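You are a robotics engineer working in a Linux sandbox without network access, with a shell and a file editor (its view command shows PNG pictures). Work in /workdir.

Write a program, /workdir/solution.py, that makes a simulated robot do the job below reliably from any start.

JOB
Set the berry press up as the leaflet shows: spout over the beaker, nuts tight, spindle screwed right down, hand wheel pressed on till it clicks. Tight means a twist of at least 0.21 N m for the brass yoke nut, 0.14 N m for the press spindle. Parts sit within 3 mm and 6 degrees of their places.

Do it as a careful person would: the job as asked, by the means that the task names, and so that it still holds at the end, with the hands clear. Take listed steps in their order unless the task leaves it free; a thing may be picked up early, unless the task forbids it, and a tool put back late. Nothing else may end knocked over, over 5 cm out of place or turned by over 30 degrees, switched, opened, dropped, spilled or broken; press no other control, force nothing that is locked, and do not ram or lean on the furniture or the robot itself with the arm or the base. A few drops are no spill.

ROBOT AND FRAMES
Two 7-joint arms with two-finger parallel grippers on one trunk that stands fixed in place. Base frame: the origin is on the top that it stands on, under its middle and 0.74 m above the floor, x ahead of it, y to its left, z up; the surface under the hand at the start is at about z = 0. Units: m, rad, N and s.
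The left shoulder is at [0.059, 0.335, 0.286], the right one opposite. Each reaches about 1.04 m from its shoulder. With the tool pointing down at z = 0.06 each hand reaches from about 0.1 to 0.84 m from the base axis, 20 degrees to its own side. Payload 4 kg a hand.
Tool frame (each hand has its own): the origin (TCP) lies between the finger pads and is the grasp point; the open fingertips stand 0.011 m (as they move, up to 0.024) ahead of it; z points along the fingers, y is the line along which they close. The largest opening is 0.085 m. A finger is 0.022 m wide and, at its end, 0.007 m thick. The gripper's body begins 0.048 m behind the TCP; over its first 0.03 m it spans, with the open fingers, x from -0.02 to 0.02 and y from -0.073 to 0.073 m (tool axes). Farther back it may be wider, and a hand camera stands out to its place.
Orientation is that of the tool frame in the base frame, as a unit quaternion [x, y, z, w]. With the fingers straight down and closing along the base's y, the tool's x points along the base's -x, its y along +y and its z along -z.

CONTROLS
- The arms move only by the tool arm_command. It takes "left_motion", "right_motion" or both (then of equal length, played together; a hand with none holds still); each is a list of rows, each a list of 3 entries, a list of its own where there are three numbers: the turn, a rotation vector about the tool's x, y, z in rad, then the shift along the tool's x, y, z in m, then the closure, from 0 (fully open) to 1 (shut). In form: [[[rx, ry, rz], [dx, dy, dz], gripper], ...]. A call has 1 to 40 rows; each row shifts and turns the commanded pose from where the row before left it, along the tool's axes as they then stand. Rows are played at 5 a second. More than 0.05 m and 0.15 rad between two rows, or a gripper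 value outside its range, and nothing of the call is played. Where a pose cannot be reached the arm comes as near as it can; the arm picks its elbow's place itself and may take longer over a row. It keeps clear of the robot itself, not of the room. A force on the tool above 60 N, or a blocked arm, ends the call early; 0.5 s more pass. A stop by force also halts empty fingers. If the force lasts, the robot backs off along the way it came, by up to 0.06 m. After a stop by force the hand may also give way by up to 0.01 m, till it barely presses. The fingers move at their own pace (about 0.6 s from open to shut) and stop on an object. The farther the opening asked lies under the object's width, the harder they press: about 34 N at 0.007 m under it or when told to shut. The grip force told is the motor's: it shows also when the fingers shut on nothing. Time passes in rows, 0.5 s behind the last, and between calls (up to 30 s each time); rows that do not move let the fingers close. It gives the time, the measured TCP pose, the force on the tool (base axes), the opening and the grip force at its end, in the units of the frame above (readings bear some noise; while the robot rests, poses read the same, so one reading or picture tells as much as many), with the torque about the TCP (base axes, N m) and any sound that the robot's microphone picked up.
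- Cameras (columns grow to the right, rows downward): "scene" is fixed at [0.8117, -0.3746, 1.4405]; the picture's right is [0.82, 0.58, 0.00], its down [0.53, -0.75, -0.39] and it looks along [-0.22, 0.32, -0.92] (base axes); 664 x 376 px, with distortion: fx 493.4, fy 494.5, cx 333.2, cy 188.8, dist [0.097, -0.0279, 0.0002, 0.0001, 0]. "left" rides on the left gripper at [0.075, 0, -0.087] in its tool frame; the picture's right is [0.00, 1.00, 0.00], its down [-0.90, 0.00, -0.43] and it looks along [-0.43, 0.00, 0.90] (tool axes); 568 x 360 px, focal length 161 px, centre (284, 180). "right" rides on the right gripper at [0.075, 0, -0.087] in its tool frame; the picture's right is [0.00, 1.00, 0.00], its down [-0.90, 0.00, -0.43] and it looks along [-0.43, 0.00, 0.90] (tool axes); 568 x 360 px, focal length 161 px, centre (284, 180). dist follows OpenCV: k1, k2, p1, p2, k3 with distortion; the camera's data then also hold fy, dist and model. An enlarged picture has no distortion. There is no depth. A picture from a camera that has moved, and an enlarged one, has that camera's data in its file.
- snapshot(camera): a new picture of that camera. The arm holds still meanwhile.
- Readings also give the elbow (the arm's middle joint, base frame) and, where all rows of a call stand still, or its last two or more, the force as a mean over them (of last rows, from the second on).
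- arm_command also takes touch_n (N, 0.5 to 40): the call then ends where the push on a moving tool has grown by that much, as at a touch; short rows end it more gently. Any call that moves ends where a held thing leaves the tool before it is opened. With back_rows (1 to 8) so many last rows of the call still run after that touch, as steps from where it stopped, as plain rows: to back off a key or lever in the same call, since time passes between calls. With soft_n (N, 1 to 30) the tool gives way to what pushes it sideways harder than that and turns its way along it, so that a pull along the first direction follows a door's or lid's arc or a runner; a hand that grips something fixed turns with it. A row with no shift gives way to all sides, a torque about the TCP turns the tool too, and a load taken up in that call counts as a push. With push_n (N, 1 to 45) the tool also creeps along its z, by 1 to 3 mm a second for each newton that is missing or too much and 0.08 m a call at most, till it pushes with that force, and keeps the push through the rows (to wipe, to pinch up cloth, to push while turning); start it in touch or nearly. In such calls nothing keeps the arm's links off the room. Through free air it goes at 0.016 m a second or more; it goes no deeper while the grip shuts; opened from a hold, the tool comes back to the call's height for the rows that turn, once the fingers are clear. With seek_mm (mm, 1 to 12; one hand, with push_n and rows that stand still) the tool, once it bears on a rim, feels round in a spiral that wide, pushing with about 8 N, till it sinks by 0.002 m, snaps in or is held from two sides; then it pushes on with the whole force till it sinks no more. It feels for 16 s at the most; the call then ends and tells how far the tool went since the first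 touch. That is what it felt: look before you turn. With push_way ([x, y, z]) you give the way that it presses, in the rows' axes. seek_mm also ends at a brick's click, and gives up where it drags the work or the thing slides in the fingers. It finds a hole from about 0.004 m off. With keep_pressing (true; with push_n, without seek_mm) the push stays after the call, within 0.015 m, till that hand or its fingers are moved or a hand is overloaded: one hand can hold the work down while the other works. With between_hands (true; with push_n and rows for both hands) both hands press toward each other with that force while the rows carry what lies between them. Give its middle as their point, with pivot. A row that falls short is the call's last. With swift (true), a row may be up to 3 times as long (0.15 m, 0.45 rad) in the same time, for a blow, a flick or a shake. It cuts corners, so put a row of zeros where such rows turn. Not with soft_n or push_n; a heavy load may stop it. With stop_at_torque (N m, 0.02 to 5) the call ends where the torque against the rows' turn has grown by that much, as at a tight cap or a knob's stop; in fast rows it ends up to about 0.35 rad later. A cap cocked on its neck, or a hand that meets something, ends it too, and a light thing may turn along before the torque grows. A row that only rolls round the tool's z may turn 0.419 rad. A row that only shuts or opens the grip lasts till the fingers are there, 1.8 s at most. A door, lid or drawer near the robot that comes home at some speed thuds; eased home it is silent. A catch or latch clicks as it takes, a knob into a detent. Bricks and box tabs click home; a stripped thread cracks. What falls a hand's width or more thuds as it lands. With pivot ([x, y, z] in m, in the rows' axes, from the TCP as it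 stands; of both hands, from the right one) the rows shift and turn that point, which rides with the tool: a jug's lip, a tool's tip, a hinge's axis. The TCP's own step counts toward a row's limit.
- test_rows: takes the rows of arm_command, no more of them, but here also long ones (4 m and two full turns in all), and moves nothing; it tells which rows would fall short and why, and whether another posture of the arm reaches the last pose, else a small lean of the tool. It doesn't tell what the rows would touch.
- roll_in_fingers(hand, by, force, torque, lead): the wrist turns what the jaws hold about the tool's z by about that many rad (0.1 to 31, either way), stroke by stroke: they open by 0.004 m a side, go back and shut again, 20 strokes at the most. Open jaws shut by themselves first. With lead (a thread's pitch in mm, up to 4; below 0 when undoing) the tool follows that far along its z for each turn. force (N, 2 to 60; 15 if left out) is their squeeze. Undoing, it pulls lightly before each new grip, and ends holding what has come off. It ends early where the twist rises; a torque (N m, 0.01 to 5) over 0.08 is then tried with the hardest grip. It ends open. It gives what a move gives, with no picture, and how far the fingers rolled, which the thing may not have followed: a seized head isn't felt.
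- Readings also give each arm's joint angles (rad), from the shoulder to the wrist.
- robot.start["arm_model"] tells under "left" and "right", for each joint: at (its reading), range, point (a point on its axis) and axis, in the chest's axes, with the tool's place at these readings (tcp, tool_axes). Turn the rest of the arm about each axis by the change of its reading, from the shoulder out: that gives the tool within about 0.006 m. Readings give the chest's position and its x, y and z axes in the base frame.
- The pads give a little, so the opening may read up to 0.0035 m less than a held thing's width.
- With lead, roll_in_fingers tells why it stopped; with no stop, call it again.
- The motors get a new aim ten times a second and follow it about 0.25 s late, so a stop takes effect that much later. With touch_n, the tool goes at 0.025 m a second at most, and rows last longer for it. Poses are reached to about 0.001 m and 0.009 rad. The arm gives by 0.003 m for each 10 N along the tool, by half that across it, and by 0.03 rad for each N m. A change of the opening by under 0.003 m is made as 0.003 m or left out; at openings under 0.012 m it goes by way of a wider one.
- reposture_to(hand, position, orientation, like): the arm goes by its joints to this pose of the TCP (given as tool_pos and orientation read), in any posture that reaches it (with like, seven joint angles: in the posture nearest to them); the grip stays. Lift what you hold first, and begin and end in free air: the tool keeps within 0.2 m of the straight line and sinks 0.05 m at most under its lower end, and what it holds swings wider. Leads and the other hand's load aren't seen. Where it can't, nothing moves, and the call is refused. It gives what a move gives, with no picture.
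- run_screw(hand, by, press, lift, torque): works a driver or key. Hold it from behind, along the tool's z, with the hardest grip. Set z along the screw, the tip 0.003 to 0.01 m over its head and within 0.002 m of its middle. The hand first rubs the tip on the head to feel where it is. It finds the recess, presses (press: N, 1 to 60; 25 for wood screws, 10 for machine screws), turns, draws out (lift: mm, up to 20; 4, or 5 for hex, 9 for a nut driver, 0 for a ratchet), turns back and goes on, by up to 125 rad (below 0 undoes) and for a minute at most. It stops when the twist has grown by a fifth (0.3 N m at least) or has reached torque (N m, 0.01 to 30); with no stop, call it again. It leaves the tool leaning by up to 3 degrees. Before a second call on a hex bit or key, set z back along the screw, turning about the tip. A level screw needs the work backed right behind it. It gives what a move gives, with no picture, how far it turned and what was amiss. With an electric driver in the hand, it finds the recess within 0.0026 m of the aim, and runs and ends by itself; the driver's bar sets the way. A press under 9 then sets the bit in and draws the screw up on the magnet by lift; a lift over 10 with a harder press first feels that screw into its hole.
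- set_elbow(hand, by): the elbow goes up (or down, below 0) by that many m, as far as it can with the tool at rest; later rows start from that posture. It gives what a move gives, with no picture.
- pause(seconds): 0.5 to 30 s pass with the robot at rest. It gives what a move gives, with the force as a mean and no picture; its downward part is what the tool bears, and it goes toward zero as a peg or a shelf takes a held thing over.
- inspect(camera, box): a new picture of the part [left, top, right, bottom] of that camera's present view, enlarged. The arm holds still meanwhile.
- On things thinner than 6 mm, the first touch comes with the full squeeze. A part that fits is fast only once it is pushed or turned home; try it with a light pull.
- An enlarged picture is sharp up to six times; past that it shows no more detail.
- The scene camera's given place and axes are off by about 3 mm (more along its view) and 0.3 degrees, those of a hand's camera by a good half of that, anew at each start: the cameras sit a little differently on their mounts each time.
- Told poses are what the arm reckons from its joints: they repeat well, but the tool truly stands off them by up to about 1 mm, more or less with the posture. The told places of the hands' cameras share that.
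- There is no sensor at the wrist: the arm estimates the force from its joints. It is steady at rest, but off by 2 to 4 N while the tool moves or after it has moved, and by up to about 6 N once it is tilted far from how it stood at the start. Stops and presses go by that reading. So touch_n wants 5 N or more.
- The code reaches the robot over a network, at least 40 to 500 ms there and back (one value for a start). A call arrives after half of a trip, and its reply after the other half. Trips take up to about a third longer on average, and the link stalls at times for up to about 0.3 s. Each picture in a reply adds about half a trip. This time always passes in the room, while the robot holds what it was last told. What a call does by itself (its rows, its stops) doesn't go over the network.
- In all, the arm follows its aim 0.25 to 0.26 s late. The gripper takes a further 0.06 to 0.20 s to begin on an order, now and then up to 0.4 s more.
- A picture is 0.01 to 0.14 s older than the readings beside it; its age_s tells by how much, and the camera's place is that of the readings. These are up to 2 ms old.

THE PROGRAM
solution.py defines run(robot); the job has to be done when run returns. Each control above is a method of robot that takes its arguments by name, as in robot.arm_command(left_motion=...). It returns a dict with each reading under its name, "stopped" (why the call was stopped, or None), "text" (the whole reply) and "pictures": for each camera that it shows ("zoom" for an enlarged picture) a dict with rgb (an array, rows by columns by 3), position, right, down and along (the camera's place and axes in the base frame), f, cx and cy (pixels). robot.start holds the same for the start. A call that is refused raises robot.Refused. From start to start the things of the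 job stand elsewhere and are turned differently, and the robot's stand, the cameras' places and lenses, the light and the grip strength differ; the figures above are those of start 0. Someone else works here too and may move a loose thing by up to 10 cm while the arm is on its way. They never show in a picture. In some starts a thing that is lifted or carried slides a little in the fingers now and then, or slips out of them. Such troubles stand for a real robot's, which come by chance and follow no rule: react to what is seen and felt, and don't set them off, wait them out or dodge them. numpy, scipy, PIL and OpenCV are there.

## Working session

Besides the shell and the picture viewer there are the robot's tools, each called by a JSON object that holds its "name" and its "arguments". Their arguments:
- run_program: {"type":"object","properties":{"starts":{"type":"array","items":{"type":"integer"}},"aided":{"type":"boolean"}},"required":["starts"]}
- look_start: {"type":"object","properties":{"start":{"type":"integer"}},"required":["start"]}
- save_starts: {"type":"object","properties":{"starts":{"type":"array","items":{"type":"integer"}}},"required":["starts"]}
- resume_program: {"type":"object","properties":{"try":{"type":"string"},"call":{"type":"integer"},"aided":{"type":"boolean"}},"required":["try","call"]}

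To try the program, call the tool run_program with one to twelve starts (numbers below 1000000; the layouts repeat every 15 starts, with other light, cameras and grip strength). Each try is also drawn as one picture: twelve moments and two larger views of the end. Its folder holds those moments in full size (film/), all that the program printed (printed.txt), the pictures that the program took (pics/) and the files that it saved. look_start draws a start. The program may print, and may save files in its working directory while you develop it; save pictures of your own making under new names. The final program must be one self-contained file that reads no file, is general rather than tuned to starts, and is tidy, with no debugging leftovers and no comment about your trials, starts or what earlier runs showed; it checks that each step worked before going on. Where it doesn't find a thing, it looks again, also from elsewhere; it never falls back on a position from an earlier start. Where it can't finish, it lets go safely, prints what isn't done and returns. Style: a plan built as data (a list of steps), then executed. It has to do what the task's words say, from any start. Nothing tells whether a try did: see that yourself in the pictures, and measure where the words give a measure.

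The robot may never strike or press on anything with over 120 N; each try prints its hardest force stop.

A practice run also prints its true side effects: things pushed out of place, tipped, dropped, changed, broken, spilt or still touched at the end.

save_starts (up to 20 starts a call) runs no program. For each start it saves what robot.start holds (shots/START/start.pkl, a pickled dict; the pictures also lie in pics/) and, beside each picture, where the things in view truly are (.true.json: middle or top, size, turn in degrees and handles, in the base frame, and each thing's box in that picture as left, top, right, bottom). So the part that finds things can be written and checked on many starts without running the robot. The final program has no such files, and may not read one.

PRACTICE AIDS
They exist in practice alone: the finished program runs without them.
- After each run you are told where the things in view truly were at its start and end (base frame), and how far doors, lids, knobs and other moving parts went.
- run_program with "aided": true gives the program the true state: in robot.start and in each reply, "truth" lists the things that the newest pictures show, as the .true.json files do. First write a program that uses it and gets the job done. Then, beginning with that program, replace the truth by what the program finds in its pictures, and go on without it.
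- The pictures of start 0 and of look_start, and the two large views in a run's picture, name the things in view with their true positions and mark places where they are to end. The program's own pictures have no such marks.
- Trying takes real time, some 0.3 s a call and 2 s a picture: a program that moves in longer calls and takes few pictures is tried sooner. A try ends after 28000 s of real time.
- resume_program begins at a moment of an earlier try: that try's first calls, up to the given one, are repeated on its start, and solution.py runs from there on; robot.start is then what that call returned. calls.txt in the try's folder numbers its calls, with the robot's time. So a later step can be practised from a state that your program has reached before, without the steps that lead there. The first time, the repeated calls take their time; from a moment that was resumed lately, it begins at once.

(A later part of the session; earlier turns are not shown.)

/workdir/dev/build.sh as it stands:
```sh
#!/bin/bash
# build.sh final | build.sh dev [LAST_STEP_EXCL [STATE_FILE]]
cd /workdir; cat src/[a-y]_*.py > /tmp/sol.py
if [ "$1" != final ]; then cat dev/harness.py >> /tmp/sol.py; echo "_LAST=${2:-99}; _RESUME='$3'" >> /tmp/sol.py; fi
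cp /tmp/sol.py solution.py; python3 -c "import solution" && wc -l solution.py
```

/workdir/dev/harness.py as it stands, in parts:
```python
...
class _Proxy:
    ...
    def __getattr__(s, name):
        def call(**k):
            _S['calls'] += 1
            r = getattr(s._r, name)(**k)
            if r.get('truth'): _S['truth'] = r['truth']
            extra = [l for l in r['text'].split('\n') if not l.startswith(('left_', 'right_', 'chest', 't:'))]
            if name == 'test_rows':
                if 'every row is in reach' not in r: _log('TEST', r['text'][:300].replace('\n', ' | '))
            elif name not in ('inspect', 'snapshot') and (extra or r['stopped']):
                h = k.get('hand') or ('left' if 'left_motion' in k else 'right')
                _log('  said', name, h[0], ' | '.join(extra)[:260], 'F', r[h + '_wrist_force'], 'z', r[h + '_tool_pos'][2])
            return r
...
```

```bash
cd /workdir && cat src/f_room.py src/g_measure.py
```

```text
# ---------------------------------------------------------------------------------------------
# The room: where a hand may go, and by which route
# ---------------------------------------------------------------------------------------------

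HOVER = 0.09
ROOMY, NARROW = 0.025, 0.008


class Room:
    def __init__(self, arms):
        self.arms = arms
        self.things = [Thing(ROBOT_FEET, np.eye(4))]

    def obstacles(self, arm, *left_out):
        return ([thing for thing in self.things if thing is not arm.load and thing not in left_out]
                + [other.body() for other in self.arms if other is not arm])

    @staticmethod
    def clearance(balls, obstacles):
        """For each set of balls, the least gap to the obstacles; the table may be come closer to."""
        points, radii = balls[..., :3], balls[..., 3]
        gaps = np.minimum(10 * (points[..., 2] - radii - 0.0012), 0.05)
        for thing in obstacles:
            middle = carry(thing.pose, [[0, 0, thing.kind.height / 2]])[0]
            near = ((points - middle) ** 2).sum(-1) < (np.hypot(thing.kind.radius, thing.kind.height / 2) + 0.1) ** 2
            if near.any():
                gaps[near] = np.minimum(gaps[near], thing.distance(points[near]) - radii[near])
        return gaps.min(-1)

    def costs(self, arm, poses, opening, obstacles, backs=(0.0,), lifts=(), least=0.002):
        """How awkward each pose of the tool is, with its way out backwards and upwards; inf where it won't do."""
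        stances = arm.stance(poses)
        ease = arm.ease(stances)
        costs = np.full(ease.shape, np.inf)
        fit = (ease > 0) & (poses[..., 2, 2] < -0.4)
        poses = poses[fit]
        if len(poses):
            shifted = np.array([poses @ at(z=-back) for back in backs] + [raised(poses, lift) for lift in lifts])
            gap = self.clearance(placed(shifted, hand_balls(opening)), obstacles).min(0)
            gap = np.minimum(gap, self.clearance(link_balls(arm.shoulder, arm.elbow(poses), arm.wrist(poses)),
                                                 obstacles) - 0.01)
            costs[fit] = np.where(gap > least, 0.06 * arm.twist(stances[fit]) ** 2 + 0.8 * np.exp(-gap / 0.008)
                                  + 0.3 * np.exp(-ease[fit] / 0.025), np.inf)
        return costs

    def trace(self, arm, angles, stances, balls, obstacles, want):
        """The joint angles at the end of a path, if it keeps a gap of want, or about what its ends have."""
        path = np.vstack([stances[0], between(stances, 0.015, 0.12)])
        poses = tool_pose(path)
        ease = arm.ease(path)
        if ease.min() < min(0.0, ease[0] - 0.003, ease[-1] - 0.003):
            return None
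        aside = [norm(path[:, :2] - end[:2], axis=1) + 0.04 * norm(path[:, 3:] - end[3:], axis=1) for end in path[[0, -1]]]

        def keeps(gaps, want):
            needs = [0.8 * min(gap, want) - 0.002 + 0.15 * far for gap, far in zip(gaps[[0, -1]], aside)]
            return (gaps >= np.minimum(want, np.minimum(*needs))).all() and gaps[-1] > -0.002

        if not keeps(self.clearance(placed(poses, balls), obstacles), want):
            return None
        tracked = arm.chain.track(angles, poses)
        if tracked is None or not keeps(self.clearance(link_balls(arm.shoulder, *tracked[1:]), obstacles), want):
            return None
        return tracked[0][-1]

    def routes(self, arm, angles, start, end, balls, obstacles):
        """Clear routes between two stances, each with the joint angles at its end; short and roomy ones first."""
        ways = [[start, end]]
        for height in (0.16, 0.22, 0.28, 0.34, 0.4, 0.46):
            up, down = (arm.within_reach(np.r_[s[:2], max(s[2], height), s[3:]]) for s in (start, end))
            ways += [[start, up, down, end], [start, up, end], [start, down, end]]
            for x, y in ((0.26, 0.0), (0.4, 0.0), (0.4, 0.18), (0.4, -0.18), (0.55, 0.1 * arm.side), (0.38, 0.36 * arm.side)):
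                first, last = (np.r_[x, y, height, s[3:]] for s in (start, end))
                ways += [[start, up, (first + last) / 2, down, end], [start, first, last, down, end],
                         [start, up, first, last, end], [start, (first + last) / 2, end]]
        ways.sort(key=lambda way: norm(np.diff(way, axis=0) * [1, 1, 1, 0.1, 0.1, 0.05], axis=1).sum())
        for want in (ROOMY, NARROW):
            for way in ways:
                after = self.trace(arm, angles, way, balls, obstacles, want)
                if after is not None:
                    yield way[1:], after

    @staticmethod
    def outline(opening, load=None, held=None):
        balls = hand_balls(opening)
        return np.vstack([balls, placed(held, load.kind.balls)]) if load else balls

    def travel(self, arm, stance):
        """Move an arm, with what it holds, to a stance."""
        opening = arm.opening if arm.load else max(arm.opening, (1 - arm.closure) * FULL_OPENING)
        routes = self.routes(arm, arm.angles, arm.present(), stance, self.outline(opening, arm.load, arm.held),
                             self.obstacles(arm))
        for route, _ in itertools.islice(routes, 12):
            if arm.can_follow(route):
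                return arm.follow(route, 0.03 if arm.load else 0.045)
        raise Trouble(f"the {arm.name} arm has no free route")

    def choose_rest(self, arm, frame):
        """A stance in which the arm is out of the way."""
        bearings = arm.side * np.radians(np.arange(-30, 26, 5))
        stances = np.array([[*(arm.shoulder[:2] + 0.33 * np.array([np.cos(b), np.sin(b)])), 0.38, 0, 0, b]
                            for b in bearings])
        poses = tool_pose(stances)
        balls = np.concatenate([placed(poses, hand_balls(FULL_OPENING)),
                                link_balls(arm.shoulder, arm.elbow(poses), arm.wrist(poses))], 1)
        arm.rest = stances[(10 * self.clearance(balls, self.things) + norm(stances[:, :2] - frame[:2, 3], axis=1)).argmax()]

    def viewpoints(self, arm, spot, distance):
        """Stances from which the camera sees a spot from about that far, the handiest first."""
        turns = lattice(rz=np.radians(np.arange(0, 360, 20)))[:, None] + lattice(ry=np.radians([0, 15, -15, 30, 45]))
        poses = at(*spot) @ rigid(turns * [0, 0, 0, 0, 0, 1]) @ rigid(turns * [0, 0, 0, 0, 1, 0])
        poses = poses.reshape(-1, 4, 4) @ DOWN @ at(x=-0.05, z=0.087 - distance)
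        costs = self.costs(arm, poses, FULL_OPENING, self.obstacles(arm), least=ROOMY) + 1 + poses[:, 2, 2]
        return [(costs[i], arm.stance(poses[i])) for i in costs.argsort() if costs[i] < np.inf]


@dataclass(eq=False)
class Way:
    """One way to move a part: the arm, the grip, the part's turn about its axis, and where it is to stand."""
    cost: float
    arm: Arm
    grip: Grip
    turn: np.ndarray
    goal: np.ndarray

    def grasp(self, thing):
        return thing.pose @ self.turn @ self.grip.pose


class Planner:
    """Chooses arms and grips to take one thing from where it is to somewhere else."""

    def __init__(self, room, thing):
        self.room, self.thing, self.kind = room, thing, thing.kind
        self.turns = rigid(lattice(rz=self.kind.turns))
        self.obstacles = {arm: room.obstacles(arm, thing) for arm in room.arms}

    def costs(self, arm, pose, grips, fitting=False):
        """Costs by grip and by turn, to take the thing from a pose or to put it there."""
        poses = pose @ self.turns @ np.array([grip.pose for grip in grips])[:, None]
        openings = np.array([grip.width + 0.01 if fitting else grip.gap for grip in grips])
        costs = np.empty(poses.shape[:2])
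        for opening in set(openings):
            costs[openings == opening] = self.room.costs(arm, poses[openings == opening], opening, self.obstacles[arm],
                                                         (0, 0.015, 0.03, 0.05), (0.02, 0.04))
        return costs + np.array([grip.cost for grip in grips])[:, None] / 2

    def ways(self, start, goal, fitting):
        grips = [grip for grip in self.kind.grips if grip.seats or not fitting]
        ways = []
        for arm in self.room.arms:
            takes, puts = self.costs(arm, start, grips), self.costs(arm, goal, grips, fitting)
            for grip, take, put in zip(grips, takes, puts):
                ways += [Way(take[i] + put[j], arm, grip, self.turns[i], goal @ self.turns[j])
                         for i in take.argsort()[:3] for j in put.argsort()[:3] if take[i] + put[j] < np.inf]
        return sorted(ways, key=lambda way: way.cost)

    def works(self, way, above):
        """Whether routes exist for the whole of a way."""
        arm, grip, room = way.arm, way.grip, self.room
        grasp = arm.stance(way.grasp(self.thing))
        goal = arm.stance(way.goal @ grip.pose)
        hover = arm.within_reach(arm.stance(tool_pose(grasp) @ at(z=-HOVER), grasp[5]))
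        lift, over = (arm.within_reach(s + [0, 0, up, 0, 0, 0]) for s, up in ((grasp, HOVER), (goal, above)))
        loaded = room.outline(grip.width, self.thing, inverse(grip.pose))
        angles = arm.angles
        for start, end, balls, then in ((arm.present(), hover, hand_balls(FULL_OPENING), [grasp, lift]),
                                        (lift, over, loaded, [goal])):
            _, angles = next(room.routes(arm, angles, start, end, balls, self.obstacles[arm]), (None, None))
            if angles is not None:
                angles = room.trace(arm, angles, [end, *then], np.array([[0, 0, -0.15, 0.0]]), self.obstacles[arm], NARROW)
            if angles is None:
                return False
        return True

    def first_that_works(self, ways, above, barred):
        ways = [way for way in ways if not any(norm(way.grasp(self.thing) - pose) < 0.02 for pose in barred)]
        return next((way for way in ways[:6] + ways[6:60:9] if self.works(way, above)), None)

    def direct(self, seat, above, barred):
        return self.first_that_works(self.ways(self.thing.pose, seat, True), above, barred)

    def aside(self, seat, spots, barred):
        """A way to a free spot of the table from which the thing can be taken to its seat."""
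        ground = LYING if self.kind is SPINDLE else np.eye(4)
        middle = at(x=-0.048) if self.kind is SPINDLE else np.eye(4)
        yaws = [0.0] if self.kind.round and self.kind is not SPINDLE else np.radians(np.arange(0, 360, 45))
        grips = [grip for grip in self.kind.grips if grip.seats]
        puts = {arm: self.costs(arm, seat, grips, True).min(1) for arm in self.room.arms}
        for some in np.array_split(spots, max(len(spots) // 3, 1)):
            ways = []
            for spot, yaw in itertools.product(some, yaws):
                goal = at(*spot, yaw=yaw) @ middle @ ground
                onward = min((self.costs(arm, goal, grips).min(1) + put).min() for arm, put in puts.items())
                if onward < np.inf:
                    ways += [replace(way, cost=way.cost + onward) for way in self.ways(self.thing.pose, goal, False)[:2]]
            way = self.first_that_works(sorted(ways, key=lambda way: way.cost), HOVER, barred)
            if way:
                return way
        return None


# ---------------------------------------------------------------------------------------------
# Measuring things from close by
# ---------------------------------------------------------------------------------------------

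SURE = 0.55


def fit_standing(views, thing, search, edges=None, turn=0.0, sink=0.0006, tilt=0.0):
    """The pose of an upright thing, within search of where it is thought to be, and how sure that is."""
    edges = edges or thing.kind.edges
    steps = span(search, max(0.001, search / 12))
    trials = lattice(x=steps, y=steps, rz=span(turn, 0.025), z=span(1.5 * sink, 0.0025))
    middle = thing.points(edges).mean(0) if not turn else thing.pose[:3, 3]
    return fit_pose(views, edges, thing.pose, [search, search, sink, tilt, tilt, turn], trials, at(*middle),
                    max(0.0012, search / 10))


def fit_pan(views, thing, search):
    pose, _ = fit_standing(views, thing, search, rim_edges)
    pose, spout = fit_pose(views, spout_edges, pose, [0, 0, 0, 0, 0, 0.1], lattice(rz=span(np.pi, 0.025)), reach=0.002)
    pose, support = fit_pose(views, PAN.edges, pose, [0.002, 0.002, 0.0006, 0, 0, 0.05])
    return pose, min(support, spout + 0.15)


def fit_lying(views, thing, search):
    """The pose of the spindle as it lies; its height and slope are only measured from several views."""
    free = len(views) > 1
    steps = span(search, 0.002)
    trials = lattice(x=steps, y=steps, rz=span(12 * search, 0.04), z=span(0.005 * free, 0.005) + 0.004 * free,
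                     ry=span(0.1 * free, 0.1))
    middle, axis = carry(thing.pose, [[0, 0, 0.048]])[0], thing.pose[:3, 2]
    axes = at(*middle, np.arctan2(axis[1], axis[0]))
    fits = []
    for turn in (0, np.pi) if free else (0,):
        pose = axes @ at(yaw=turn) @ inverse(axes) @ thing.pose
        pose, _ = fit_pose(views, thread_edges, pose, np.zeros(6), trials, axes, 0.003)
        leeway = [0.003, 0.003, 0.005, 0, 0.08, 0.05] if free else [0.002, 0.002, 0.0005, 0, 0.01, 0.03]
        fits.append(fit_pose(views, spindle_edges, pose, leeway, None, axes, 0.002))
    return max(fits, key=lambda fit: fit[1])


def locate(views, thing, search):
    """Put a loose thing's pose right from some views."""
    if thing.kind is PAN:
        pose, support = fit_pan(views, thing, search)
    elif thing.kind is SPINDLE and lean_of(thing.pose) > 1:
        pose, support = fit_lying(views, thing, search)
    else:
        pose, support = fit_standing(views, thing, search, turn=0 if thing.kind.round else 10 * search)
    if support < SURE:
        raise Lost(f"the {thing.kind.name} is not where it was seen")
    thing.pose = pose


def measure_load(arm, search):
    """Find how the load sits in the fingers; tells whether it was found."""
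    load = arm.load
    view = arm.look(load.points(), search + 0.003)
    pads = arm.pose @ at(z=fingertip(arm.opening) - 0.008)
    steps = span(search, 0.001)
    trials = lattice(x=steps, z=steps[::2], ry=span(20 * search, 0.04))
    fits = [fit_pose([view], load.kind.edges, load.pose, [0.001, 0.0004, 0.0004, 0.005, 0.01, 0.01], None, pads),
            fit_pose([view], load.kind.edges, load.pose, [0.004, 0.0004, 0.004, 0.02, 0.08, 0.02], trials, pads)]
    pose, support = fits[int(fits[1][1] > fits[0][1] + 0.08)]
    if support >= SURE:
        load.pose, arm.held = pose, inverse(arm.pose) @ pose
    return support >= SURE
```

```bash
cd /workdir && cat src/h_job.py src/i_plan.py
```

```text
# ---------------------------------------------------------------------------------------------
# The job: what is known of the table, and the skills that the steps are made of
# ---------------------------------------------------------------------------------------------

PARTS = {"frame": FRAME, "yoke": YOKE, "basket": BASKET, "wheel": WHEEL, "pan": PAN, "holder": HOLDER, "plate": PLATE,
         "block": BLOCK, "beaker": BEAKER, "first nut": NUT, "second nut": NUT, "spindle": SPINDLE}
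SURVEY_SPOTS = [(0.24, 0.1), (0.4, 0.36), (0.55, 0.12), (0.82, 0.08)]


class Job:
    def __init__(self, robot):
        self.start = robot.start
        self.readings = dict(robot.start)
        self.arms = [Arm(robot, self.readings, name) for name in ("left", "right")]
        self.room = Room(self.arms)
        self.parts = {}
        self.free_ground = np.zeros((0, 3))
        self.barred = []
        self.refuted = []

    # Getting to know the table

    def get_ready(self):
        """Find the wall and the tall things before anything moves, then look the table over."""
        pictures = self.start["pictures"]
        uncalibrated = [arm for arm in self.arms if not arm.calibrate(pictures[arm.name])]
        views = [arm.view(pictures[arm.name]) for arm in self.arms]
        survey = Survey(views + [View(pictures["scene"])])
        leaflet, _ = survey.find(LEAFLET, self.room.things)[0]
        frame, _ = survey.find(FRAME, self.room.things)[0]
        self.room.things += [Thing(LEAFLET, leaflet), Thing(WALL, survey.find_wall(leaflet))]
        self.fixtures = list(self.room.things)
        self.room.things.append(Thing(UNSEEN_FRAME, frame))
        for arm in self.arms:
            self.room.choose_rest(arm, frame)
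        self.rest()
        for arm in uncalibrated:
            arm.calibrate(arm.call("snapshot", camera=arm.name)["pictures"][arm.name])
        self.survey(views)

    def rest(self, *arms):
        for arm in arms or sorted(self.arms, key=lambda arm: -norm(arm.present() - arm.rest)):
            if norm(arm.present() - arm.rest) > 0.02:
                self.room.travel(arm, arm.rest)
                arm.straighten()

    def survey(self, views=(), jitter=0.0):
        """Look the table over with both hands and find all that is still loose."""
        views = list(views)
        for arm in self.arms:
            arm.set_fingers(FULL_OPENING, wait=False)
            for x, y in SURVEY_SPOTS:
                spot = np.array([x + jitter, arm.side * (y + jitter), 0.0])
                stances = self.room.viewpoints(arm, spot, 0.42)
                if stances and min(thing.distance(spot) for thing in self.fixtures) > 0.03:
                    self.room.travel(arm, stances[0][1])
                    views.append(arm.look())
            self.rest(arm)
        survey = Survey(views + [View(arm.call("snapshot", camera="scene")["pictures"]["scene"])])
        self.find_parts(survey)

    def find_parts(self, survey):
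        found = list(self.fixtures)
        for name, kind in PARTS.items():
            thing = self.parts.setdefault(name, Thing(kind, np.eye(4)))
            if not thing.fitted:
                wrong = [pose[:3, 3] for other, pose in self.refuted if other is kind]
                poses = [pose for pose, _ in survey.find(kind, found, 2 * len(wrong) + 1)]
                pose = next((pose for pose in poses if sum(norm(pose[:3, 3] - spot) < 0.015 for spot in wrong) < 2), poses[0])
                if kind is FRAME:
                    pose = self.shift_frame(pose, survey.views[:-1])
                thing.pose, thing.examined = pose, False
                found.append(thing)
        self.room.things = self.fixtures + list(self.parts.values())
        spots = grid(np.arange(0.2, 0.8, 0.03), span(0.54, 0.03), [0])
        around = spots[:, None] + ring(0.08, 0, count=12)[:, :3]
        self.free_ground = spots[survey.share(GROUND, around).mean(1) > 0.6]

    def shift_frame(self, guess, views):
        """Measure the frame near a guess; what is fitted to it goes along."""
        pose, _ = fit_standing(views, Thing(FRAME, guess), 0.012, base_edges, 0.15, sink=0.0)
        for thing in self.parts.values():
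            if thing.fitted:
                thing.pose = pose @ inverse(self.parts["frame"].pose) @ thing.pose
        return pose

    def examine(self, thing):
        """Measure a thing, and the holder beside it, from two sides."""
        spot = thing.points().mean(0)
        arm, stances = min(((arm, self.room.viewpoints(arm, spot, 0.2)) for arm in self.arms),
                           key=lambda pair: pair[1][4][0] if len(pair[1]) > 4 else np.inf)
        if not stances:
            raise Trouble(f"no hand can look at the {thing.kind.name}")
        eyes = (tool_pose([stance for _, stance in stances]) @ LENS)[:, :3, 3]
        pairs = np.add.outer(*[[cost for cost, _ in stances]] * 2) - 12 * np.minimum(norm(eyes[:, None] - eyes, axis=2), 0.13)
        holder = self.parts["holder"]
        near = norm(holder.pose[:3, 3] - spot) < 0.13
        points = np.vstack([thing.points(), holder.points()]) if near else thing.points()
        views = []
        arm.set_fingers(FULL_OPENING, wait=False)
        for index in np.unravel_index(pairs.argmin(), pairs.shape):
            self.room.travel(arm, stances[index][1])
            views.append(arm.look(points, 0.015))
        locate(views, thing, 0.014)
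        thing.examined = True
        if near:
            pose, support = fit_standing(views, holder, 0.01, turn=0.15)
            holder.pose = pose if support > 0.4 else holder.pose
        self.rest(arm)

    def free_spots(self, thing, count=12):
        """Free places on the table for a thing, roomy and handy ones first."""
        spots = self.free_ground
        others = [other for other in self.room.things if other is not thing]
        room = np.min([other.distance(spots + [0, 0, z]) for other in others for z in (0.008, 0.08)], axis=0)
        room -= max(thing.kind.radius, thing.kind.height / 2)
        reach = np.min([abs(norm(spots[:, :2] - arm.shoulder[:2], axis=1) - 0.48) for arm in self.arms], axis=0)
        merit = np.minimum(room, 0.08) - 0.15 * reach - 0.06 * norm(spots - thing.pose[:3, 3], axis=1)
        chosen = []
        for index in np.argsort(-merit):
            if room[index] > 0.02 and all(norm(spots[index] - spot) > 0.05 for spot in chosen):
                chosen.append(spots[index])
        return np.array(chosen[:count]).reshape(-1, 3)

    # Taking and letting go

    def hover(self, arm, grasp):
        arm.set_fingers(FULL_OPENING, wait=False)
        self.room.travel(arm, arm.within_reach(arm.stance(grasp @ at(z=-HOVER))))

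    def take(self, way, thing):
        arm, grip = way.arm, way.grip
        self.barred.append(way.grasp(thing))
        self.hover(arm, way.grasp(thing))
        locate([arm.look(thing.points(), 0.02)], thing, 0.008 if thing.examined else 0.016)
        if self.room.costs(arm, way.grasp(thing)[None], grip.gap, self.room.obstacles(arm, thing), least=0)[0] == np.inf:
            raise Trouble(f"the {thing.kind.name} needs another grip")
        arm.set_fingers(grip.gap, wait=False)
        arm.withdraw(way.grasp(thing) @ at(z=-0.035))
        locate([arm.look(thing.points(), 0.006)], thing, 0.004)
        arm.glide(way.grasp(thing), 0.004, slack=0.0006, touch_n=10)
        arm.set_fingers(0)
        arm.grip = grip
        if not arm.holds():
            raise Lost(f"the fingers missed the {thing.kind.name}")
        self.barred.pop()
        arm.load, arm.held, thing.fitted = thing, inverse(grip.pose), False
        arm.withdraw(raised(arm.pose, HOVER), 0.008)
        self.check_hold(arm)

    @staticmethod
    def check_hold(arm):
        if not arm.holds():
            raise Lost(f"the {arm.load.kind.name} slipped out of the fingers")

    @staticmethod
    def let_go(arm):
        arm.load = None
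        arm.set_fingers(arm.opening + 0.011)
        arm.withdraw(arm.pose @ at(z=-0.05), 0.008)

    def lay_down(self, arm, goal):
        """Set what an arm holds on the table."""
        thing = arm.load
        self.room.travel(arm, arm.within_reach(arm.stance(raised(goal, HOVER) @ inverse(arm.held))))
        self.check_hold(arm)
        measure_load(arm, 0.01)
        arm.glide(raised(goal, 0.012) @ inverse(arm.held), 0.012)
        arm.sink(0.016)
        self.let_go(arm)
        thing.pose, thing.examined = goal, False

    # Fitting a part to the press

    def peek(self, arm, over, base, mark):
        """Go beside the stance over a seat, and measure the seat past the load."""
        points = base.points(mark)
        turns = np.radians(np.arange(0, 360, 30))
        stances = over + np.array([[far * np.cos(turn), far * np.sin(turn), up, 0, 0, 0]
                                   for far in (0.04, 0.07, 0.1) for turn in turns for up in (0.0, 0.03, 0.07, 0.12)])
        poses = tool_pose(stances)
        rays = (poses @ arm.lens)[:, :3, 3] - points.mean(0)
        gap = self.room.clearance(placed(poses, self.room.outline(arm.opening, arm.load, arm.held)), self.room.obstacles(arm))
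        merit = (arm.would_see(poses, points[::len(points) // 40 + 1]) - 1.5 * norm(rays, axis=1)
                 + rays[:, 2] / norm(rays, axis=1) - 0.5 * norm(stances - over, axis=1)
                 - 9 * (gap < 0.014) - 9 * (arm.ease(stances) < 0.002))
        for _ in range(2):
            best = merit.argmax()
            merit -= 0.5 * (norm(stances - stances[best], axis=1) < 0.06)
            self.room.travel(arm, stances[best])
            self.check_hold(arm)
            view = arm.look(points, 0.01, [arm.load])
            wide = base.kind is FRAME and np.ptp(points, axis=0).max() > 0.1
            pose, support = fit_standing([view], base, 0.007, mark, 0.05 if wide else 0.0)
            if support >= SURE and measure_load(arm, 0.01):
                base.pose = raised(pose, base.pose[2, 3] - pose[2, 3])
                return
        raise Lost(f"the place for the {arm.load.kind.name} is not where it was")

    def stand_over(self, thing, grips, mark):
        """Bring a hand down to one of the grips on a part that is on the press."""
        for arm in sorted(self.arms, key=lambda arm: norm(arm.pose[:3, 3] - thing.pose[:3, 3])):
            planner = Planner(self.room, thing)
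            costs = planner.costs(arm, thing.pose, grips)
            if costs.min() < np.inf:
                break
            self.rest(arm)
        else:
            raise Trouble(f"no hand can get at the {thing.kind.name}")
        grip, turn = np.unravel_index(costs.argmin(), costs.shape)
        grip, turn = grips[grip], planner.turns[turn]
        self.hover(arm, raised(thing.pose @ turn @ grip.pose, -0.04))
        pose, support = fit_standing([arm.look(thing.points(mark), 0.01)], thing, 0.005, mark)
        if support < SURE:
            raise Lost(f"the {thing.kind.name} is not where it was put")
        thing.pose = raised(pose, thing.pose[2, 3] - pose[2, 3])
        arm.set_fingers(grip.gap, wait=False)
        arm.withdraw(thing.pose @ turn @ grip.pose @ at(z=-0.025))
        arm.glide(thing.pose @ turn @ grip.pose, 0.004, slack=0.0005, touch_n=10)
        return arm

    def check_seat(self, arm, thing, seat, edges=None, play=0.0025):
        """Look whether a part that was let go sits where it should."""
        thing.pose = seat
        view = arm.look(thing.points(edges), 0.01)
        pose, support = fit_standing([view], thing, 0.005, edges, 0.0 if thing.kind.round else 0.15)
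        error = inverse(seat) @ pose
        if support < SURE:
            raise Lost(f"the {thing.kind.name} is not on its seat")
        thing.pose = raised(pose, seat[2, 3] - pose[2, 3])
        if norm(error[:2, 3]) > play or abs(yaw_of(error)) > 0.07:
            raise Trouble(f"the {thing.kind.name} sits askew")
        thing.fitted = True

    # When a step has gone wrong

    def free_hands(self):
        """Set down what a hand still holds, and bring both hands out of the way."""
        for arm in self.arms:
            if arm.load and arm.holds():
                self.lay_down(arm, self.place_for_load(arm))
            elif arm.load or norm(arm.present() - arm.rest) > 0.02:
                self.let_go(arm)
        self.rest()

    def place_for_load(self, arm):
        thing = arm.load
        grip = replace(arm.grip, pose=inverse(arm.held))
        ground = at(x=-0.048) @ LYING if thing.kind is SPINDLE else np.eye(4)
        goals = np.array([at(*spot, yaw=yaw) @ ground for spot in self.free_spots(thing) for yaw in ALL_ROUND[::2]])
        costs = self.room.costs(arm, goals @ grip.pose, grip.gap, self.room.obstacles(arm), (0, 0.03), (0.03,))
        if costs.min() == np.inf:
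            raise Trouble(f"there is no place to set the {thing.kind.name} down")
        return goals[(costs + 0.003 * np.arange(len(costs))).argmin()]


# ---------------------------------------------------------------------------------------------
# The steps and the plan
# ---------------------------------------------------------------------------------------------

ATTEMPTS = 6


@dataclass
class Put:
    """Fetch a part and set it on another, the base.

    mark: the base's edges that show the seat. x, y: the seat in the base's frame. height: of the
    part's foot over the table once it sits. drop: how far it goes down after it could first touch.
    """
    words: str
    part: str
    base: str
    mark: object
    height: float
    drop: float
    x: float = 0.0
    y: float = 0.0
    check: object = None
    slack: float = 0.002

    def seat(self, job):
        base = job.parts[self.base].pose
        return at(*carry(base, [[self.x, self.y, 0]])[0, :2], self.height, yaw_of(base))

    def do(self, job):
        thing = job.parts[self.part]
        way = self.choose_way(job, thing)
        arm, turn = way.arm, inverse(self.seat(job)) @ way.goal
        job.take(way, thing)
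        for _ in range(3):
            if self.lower(job, arm, turn):
                break
        else:
            raise Trouble(f"the {thing.kind.name} does not go into its place")
        job.let_go(arm)
        job.check_seat(arm, thing, self.seat(job) @ turn, self.check)

    def choose_way(self, job, thing):
        """A way from where the part is to its seat; where there is none, it is first laid somewhere handier."""
        for _ in range(3):
            job.rest()
            if thing.kind is SPINDLE and not thing.examined:
                job.examine(thing)
            planner = Planner(job.room, thing)
            way = planner.direct(self.seat(job), self.drop + 0.012, job.barred)
            if way:
                return way
            way = planner.aside(self.seat(job), job.free_spots(thing), job.barred)
            if not way:
                break
            job.take(way, thing)
            job.lay_down(way.arm, way.goal)
        job.barred.clear()
        raise Trouble(f"no hand can bring the {thing.kind.name} to its place")

    def lower(self, job, arm, turn):
        """Set the load on its seat by sight and touch; tells whether it went all the way down."""
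        def tool(above):
            return raised(self.seat(job) @ turn, above) @ inverse(arm.held)

        def over():
            return arm.within_reach(arm.stance(tool(self.drop + 0.012)))

        job.peek(arm, over(), job.parts[self.base], self.mark)
        job.room.travel(arm, over())
        job.check_hold(arm)
        if not measure_load(arm, 0.003):
            return False
        arm.glide(tool(self.drop + 0.004), 0.005, slack=0.0004)
        arm.sink(self.drop + 0.007)
        if arm.load.pose[2, 3] > self.height + self.slack:
            arm.bear_down(8, seek_mm=4)
        job.check_hold(arm)
        if arm.load.pose[2, 3] > self.height + self.slack:
            arm.withdraw(raised(arm.pose, self.height + self.drop + 0.012 - arm.load.pose[2, 3]), 0.005)
            return False
        return True


@dataclass
class Screw:
    """Turn a part that sits on its thread until it is tight, at about the given height."""
    words: str
    part: str
    grips: list
    mark: object
    lead: float
    torque: float
    height: float

    def do(self, job):
        thing = job.parts[self.part]
        arm = job.stand_over(thing, self.grips, self.mark)
        above = arm.pose[2, 3] - thing.pose[2, 3]
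        stopped = None
        while not stopped and thing.pose[2, 3] > self.height - 0.0025:
            reply = arm.call("roll_in_fingers", hand=arm.name, by=31, force=15, lead=self.lead, torque=self.torque)
            stopped = reply["stopped"]
            thing.pose = raised(thing.pose, arm.pose[2, 3] - above - thing.pose[2, 3])
        job.let_go(arm)
        if not stopped or "torque" not in stopped or thing.pose[2, 3] > self.height + 0.0025:
            raise Trouble(f"the {thing.kind.name} did not come tight")
        job.check_seat(arm, thing, raised(thing.pose, self.height - thing.pose[2, 3]), self.mark)


@dataclass
class Press:
    """Push a part down with the shut fingers until it clicks."""
    words: str
    part: str
    forces: tuple

    def do(self, job):
        thing = job.parts[self.part]
        arm = job.stand_over(thing, pinches(thing.kind.height + 0.004, 0.0, 0.0, tilts=TILTS[:5]), None)
        arm.sink(0.008)
        for force in self.forces:
            heard = arm.bear_down(force, 10)["text"]
            if "snap" in heard or "click" in heard:
                break
        else:
            raise Trouble(f"the {thing.kind.name} did not click")
        job.let_go(arm)
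        job.check_seat(arm, thing, thing.pose)


NUT_GRIPS = pinches(0.004, 0.0293, 0.044, tilts=TILTS[:3])
SPINDLE_GRIPS = pinches(0.076, 0.0276, 0.044, tilts=TILTS[:3])

PLAN = [
    Put("stand the beaker in its ring", "beaker", "frame", FRAME.edges, 0.015, 0.008, y=BEAKER_Y),
    Put("set the pan on the frame, spout over the beaker", "pan", "frame", FRAME.edges, 0.078, 0.008),
    Put("set the basket in the pan", "basket", "pan", rim_edges, 0.089, 0.02, check=rim_of_basket),
    Put("lay the plate in the basket", "plate", "basket", rim_of_basket, 0.139, 0.025, check=knob_edges),
    Put("set the block on the plate", "block", "plate", knob_edges, 0.151, 0.016),
    Put("set the yoke on the posts", "yoke", "frame", post_edges, 0.2, 0.032),
    Put("start the first nut", "first nut", "frame", yoke_end_edges(1), 0.2235, 0.008, x=POST_X),
    Screw("tighten the first nut", "first nut", NUT_GRIPS, NUT.edges, 1.25, 0.32, 0.216),
    Put("start the second nut", "second nut", "frame", yoke_end_edges(-1), 0.2235, 0.008, x=-POST_X),
    Screw("tighten the second nut", "second nut", NUT_GRIPS, NUT.edges, 1.25, 0.32, 0.216),
    Put("stand the spindle in the yoke", "spindle", "yoke", bush_edges, 0.195, 0.027, check=head_edges),
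    Screw("screw the spindle right down", "spindle", SPINDLE_GRIPS, head_edges, 3.0, 0.22, 0.183),
    Put("set the hand wheel on the spindle", "wheel", "spindle", head_edges, 0.263, 0.016),
    Press("press the hand wheel on till it clicks", "wheel", (28, 36, 44)),
]


def carry_out(step, job):
    """Do a step; after a mishap, free the hands, look again where needed and try anew."""
    for attempt in range(1, ATTEMPTS + 1):
        try:
            job.barred = job.barred[-ATTEMPTS:]
            step.do(job)
            job.barred.clear()
            return
        except Trouble as trouble:
            print(f"  {trouble}")
            if attempt == ATTEMPTS:
                raise
            thing = job.parts[step.part]
            job.free_hands()
            if isinstance(trouble, Lost):
                job.refuted.append((thing.kind, thing.pose))
                job.survey(jitter=0.03 * (attempt % 3 - 1))


def run(robot):
    job = Job(robot)
    steps = list(PLAN)
    try:
        job.get_ready()
        while steps:
            carry_out(steps[0], job)
            print("done:", steps.pop(0).words)
    except (Trouble, robot.Refused) as trouble:
        print("stopped:", trouble)
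    try:
        job.free_hands()
    except (Trouble, robot.Refused) as trouble:
        print("could not bring the hands clear:", trouble)
    for step in steps:
        print("NOT done:", step.words)
```

```bash
cd /workdir && python3 - <<'E'
import re
s=open('dev/harness.py').read()
s=s.replace("""if not l.startswith(('left_', 'right_', 'chest', 't:'))]""","""if not l.startswith(('left_', 'right_', 'chest', 't:')) and 'joints allow a turn' not in l]""")
open('dev/harness.py','w').write(s)
E
tail -12 runs/020_start0/log.txt | cut -c1-200; cat runs/020_start0/calls.txt | cut -c1-100 | head -12; tail -2 runs/020_start0/calls.txt | cut -c1-100; dev/build.sh dev
```

```text
[ 79  126.1]   said arm_command l left joints allow a turn about the tool's z of: [4.363, -3.316] F [-0.9, 0.6, -1.9] z 0.1288
[ 80  127.1]   said arm_command l left joints allow a turn about the tool's z of: [4.363, -3.316] F [0.2, 0.9, -0.6] z 0.1273
[ 81  128.0]   said arm_command l left joints allow a turn about the tool's z of: [4.363, -3.316] | stopped in row 10 (left hand): the force on the tool changed by as much as was asked; the commanded 
[ 81  130.9]   sank hit=True z 0.0777
[ 81  130.9]   let go at z 0.0777 F [ 0.1 -0.2 -0.5]
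[ 82  130.9]   said arm_command l left joints allow a turn about the tool's z of: [4.363, -3.316] F [0.3, -0.3, 0.6] z 0.1161
[ 83  132.0]   said arm_command l left joints allow a turn about the tool's z of: [4.363, -3.316] F [-0.6, -0.7, -0.1] z 0.1658
[ 84  134.6]   fit14 check_seat juice pan s=0.79 moved [1.1 0.5 1. ] 0.0deg err [0.5 0.4 0.5] yaw -1.3 tilt 0.0/0
[ 85  134.6]   said arm_command l left joints allow a turn about the tool's z of: [4.363, -3.316] F [-0.5, -0.8, -0.1] z 0.1658
[ 86  135.9]   said arm_command l left joints allow a turn about the tool's z of: [4.189, -3.316] F [-0.1, -1.0, 0.3] z 0.2161
[ 88  138.5]   said arm_command l left joints allow a turn about the tool's z of: [2.967, -2.967] F [0.5, 0.5, -0.5] z 0.3802
[ 88  141.1] END (real 148)
1 4.0 s test_rows
2 10.3 s arm_command
3 10.4 s test_rows
4 16.0 s arm_command
5 16.1 s test_rows
6 19.0 s arm_command
7 19.1 s inspect
8 19.2 s test_rows
9 21.8 s arm_command
10 21.8 s inspect
11 21.9 s test_rows
12 24.1 s arm_command
87 138.5 s test_rows
88 141.1 s arm_command
1866 solution.py
```

{"name": "run_program", "arguments": {"starts": [0,3], "aided": true}}

```text
start 0: the program ran to its end; ended at 1171 s after 453 calls; force stops 0; side effects: none; picture: runs/021_start0/film.png
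truly, at the start (base frame, m): berry press frame middle [0.516, -0.018, 0.116], turned -1.0 degrees; juice beaker middle [0.255, -0.109, 0.028], turned -170.0 degrees; juice pan middle [0.214, 0.044, 0.016], turned -167.0 degrees; currant basket middle [0.486, -0.195, 0.038], turned 44.0 degrees; press plate middle [0.645, -0.179, 0.014], turned -62.0 degrees; pressure block middle [0.535, 0.131, 0.015], turned -34.0 degrees; press yoke middle [0.2, 0.251, 0.011], turned 5.0 degrees; brass yoke nut middle [0.361, -0.004, 0.009], turned -129.0 degrees; brass yoke nut middle [0.437, 0.119, 0.009], turned -179.0 degrees; press spindle middle [0.72, 0.145, 0.011], turned -117.0 degrees; black hand wheel middle [0.929, 0.08, 0.014], turned -128.0 degrees; press leaflet middle [0.548, 0.319, 0.133], turned 0.0 degrees; spindle holder middle [0.744, 0.039, 0.02], turned 1.0 degrees
truly, at the end (base frame, m): berry press frame middle [0.516, -0.018, 0.116], turned -1.0 degrees; juice beaker middle [0.516, -0.071, 0.042], turned 173.0 degrees; juice pan middle [0.517, 0.004, 0.094], turned 1.0 degrees; currant basket middle [0.518, 0.018, 0.127], turned 44.0 degrees; press plate middle [0.519, 0.018, 0.153], turned -32.0 degrees; pressure block middle [0.519, 0.019, 0.166], turned -34.0 degrees; press yoke middle [0.517, 0.016, 0.211], turned -2.0 degrees; brass yoke nut middle [0.439, 0.019, 0.224], turned -50.0 degrees; brass yoke nut middle [0.595, 0.015, 0.224], turned 66.0 degrees; press spindle middle [0.517, 0.016, 0.231], turned -5.0 degrees; black hand wheel middle [0.517, 0.016, 0.276], turned -146.0 degrees; press leaflet middle [0.548, 0.319, 0.133], turned 0.0 degrees
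done: stand the beaker in its ring
done: set the pan on the frame, spout over the beaker
done: set the basket in the pan
done: lay the plate in the basket
done: set the block on the plate
done: set the yoke on the posts
done: start the first nut
done: tighten the first nut
done: start the second nut
done: tighten the second nut
  the spindle is not where it was seen
done: stand the spindle in the yoke
done: screw the spindle right down
done: set the hand wheel on the spindle
done: press the hand wheel on till it clicks

start 3: the program ran to its end; ended at 94 s after 64 calls; force stops 0; side effects: none; picture: runs/021_start3/film.png
truly, at the start (base frame, m): berry press frame middle [0.59, 0.015, 0.116], turned 180.0 degrees; juice beaker middle [0.817, 0.038, 0.028], turned -162.0 degrees; juice pan middle [0.938, -0.008, 0.016], turned -11.0 degrees; currant basket middle [0.373, 0.063, 0.038], turned -84.0 degrees; press plate middle [0.501, 0.185, 0.014], turned 106.0 degrees; pressure block middle [0.28, 0.121, 0.015], turned 76.0 degrees; press yoke middle [0.597, -0.157, 0.011], turned -160.0 degrees; brass yoke nut middle [0.722, 0.092, 0.009], turned 6.0 degrees; brass yoke nut middle [0.761, -0.136, 0.009], turned 107.0 degrees; press spindle middle [0.385, -0.159, 0.011], turned 94.0 degrees; black hand wheel middle [0.266, -0.188, 0.014], turned 91.0 degrees; press leaflet middle [0.59, -0.321, 0.133], turned 179.0 degrees; spindle holder middle [0.42, -0.1, 0.02], turned 180.0 degrees
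truly, at the end (base frame, m): berry press frame middle [0.59, 0.015, 0.116], turned 180.0 degrees; juice beaker middle [0.817, 0.038, 0.028], turned -162.0 degrees; juice pan middle [0.938, -0.008, 0.016], turned -11.0 degrees; currant basket middle [0.373, 0.063, 0.038], turned -84.0 degrees; press plate middle [0.501, 0.185, 0.014], turned 106.0 degrees; pressure block middle [0.28, 0.121, 0.015], turned 76.0 degrees; press yoke middle [0.597, -0.157, 0.011], turned -160.0 degrees; brass yoke nut middle [0.722, 0.092, 0.009], turned 6.0 degrees; brass yoke nut middle [0.761, -0.136, 0.009], turned 107.0 degrees; press spindle middle [0.385, -0.159, 0.011], turned 94.0 degrees; black hand wheel middle [0.266, -0.188, 0.014], turned 91.0 degrees; press leaflet middle [0.59, -0.321, 0.133], turned 179.0 degrees; spindle holder middle [0.42, -0.1, 0.02], turned 180.0 degrees
  the beaker is not where it was seen
  no hand can bring the beaker to its place
  no hand can bring the beaker to its place
  no hand can bring the beaker to its place
  no hand can bring the beaker to its place
  no hand can bring the beaker to its place
stopped: no hand can bring the beaker to its place
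NOT done: stand the beaker in its ring
NOT done: set the pan on the frame, spout over the beaker
NOT done: set the basket in the pan
NOT done: lay the plate in the basket
NOT done: set the block on the plate
NOT done: set the yoke on the posts
NOT done: start the first nut
NOT done: tighten the first nut
NOT done: start the second nut
NOT done: tighten the second nut
NOT done: stand the spindle in the yoke
NOT done: screw the spindle right down
NOT done: set the hand wheel on the spindle
NOT done: press the hand wheel on till it clicks
```

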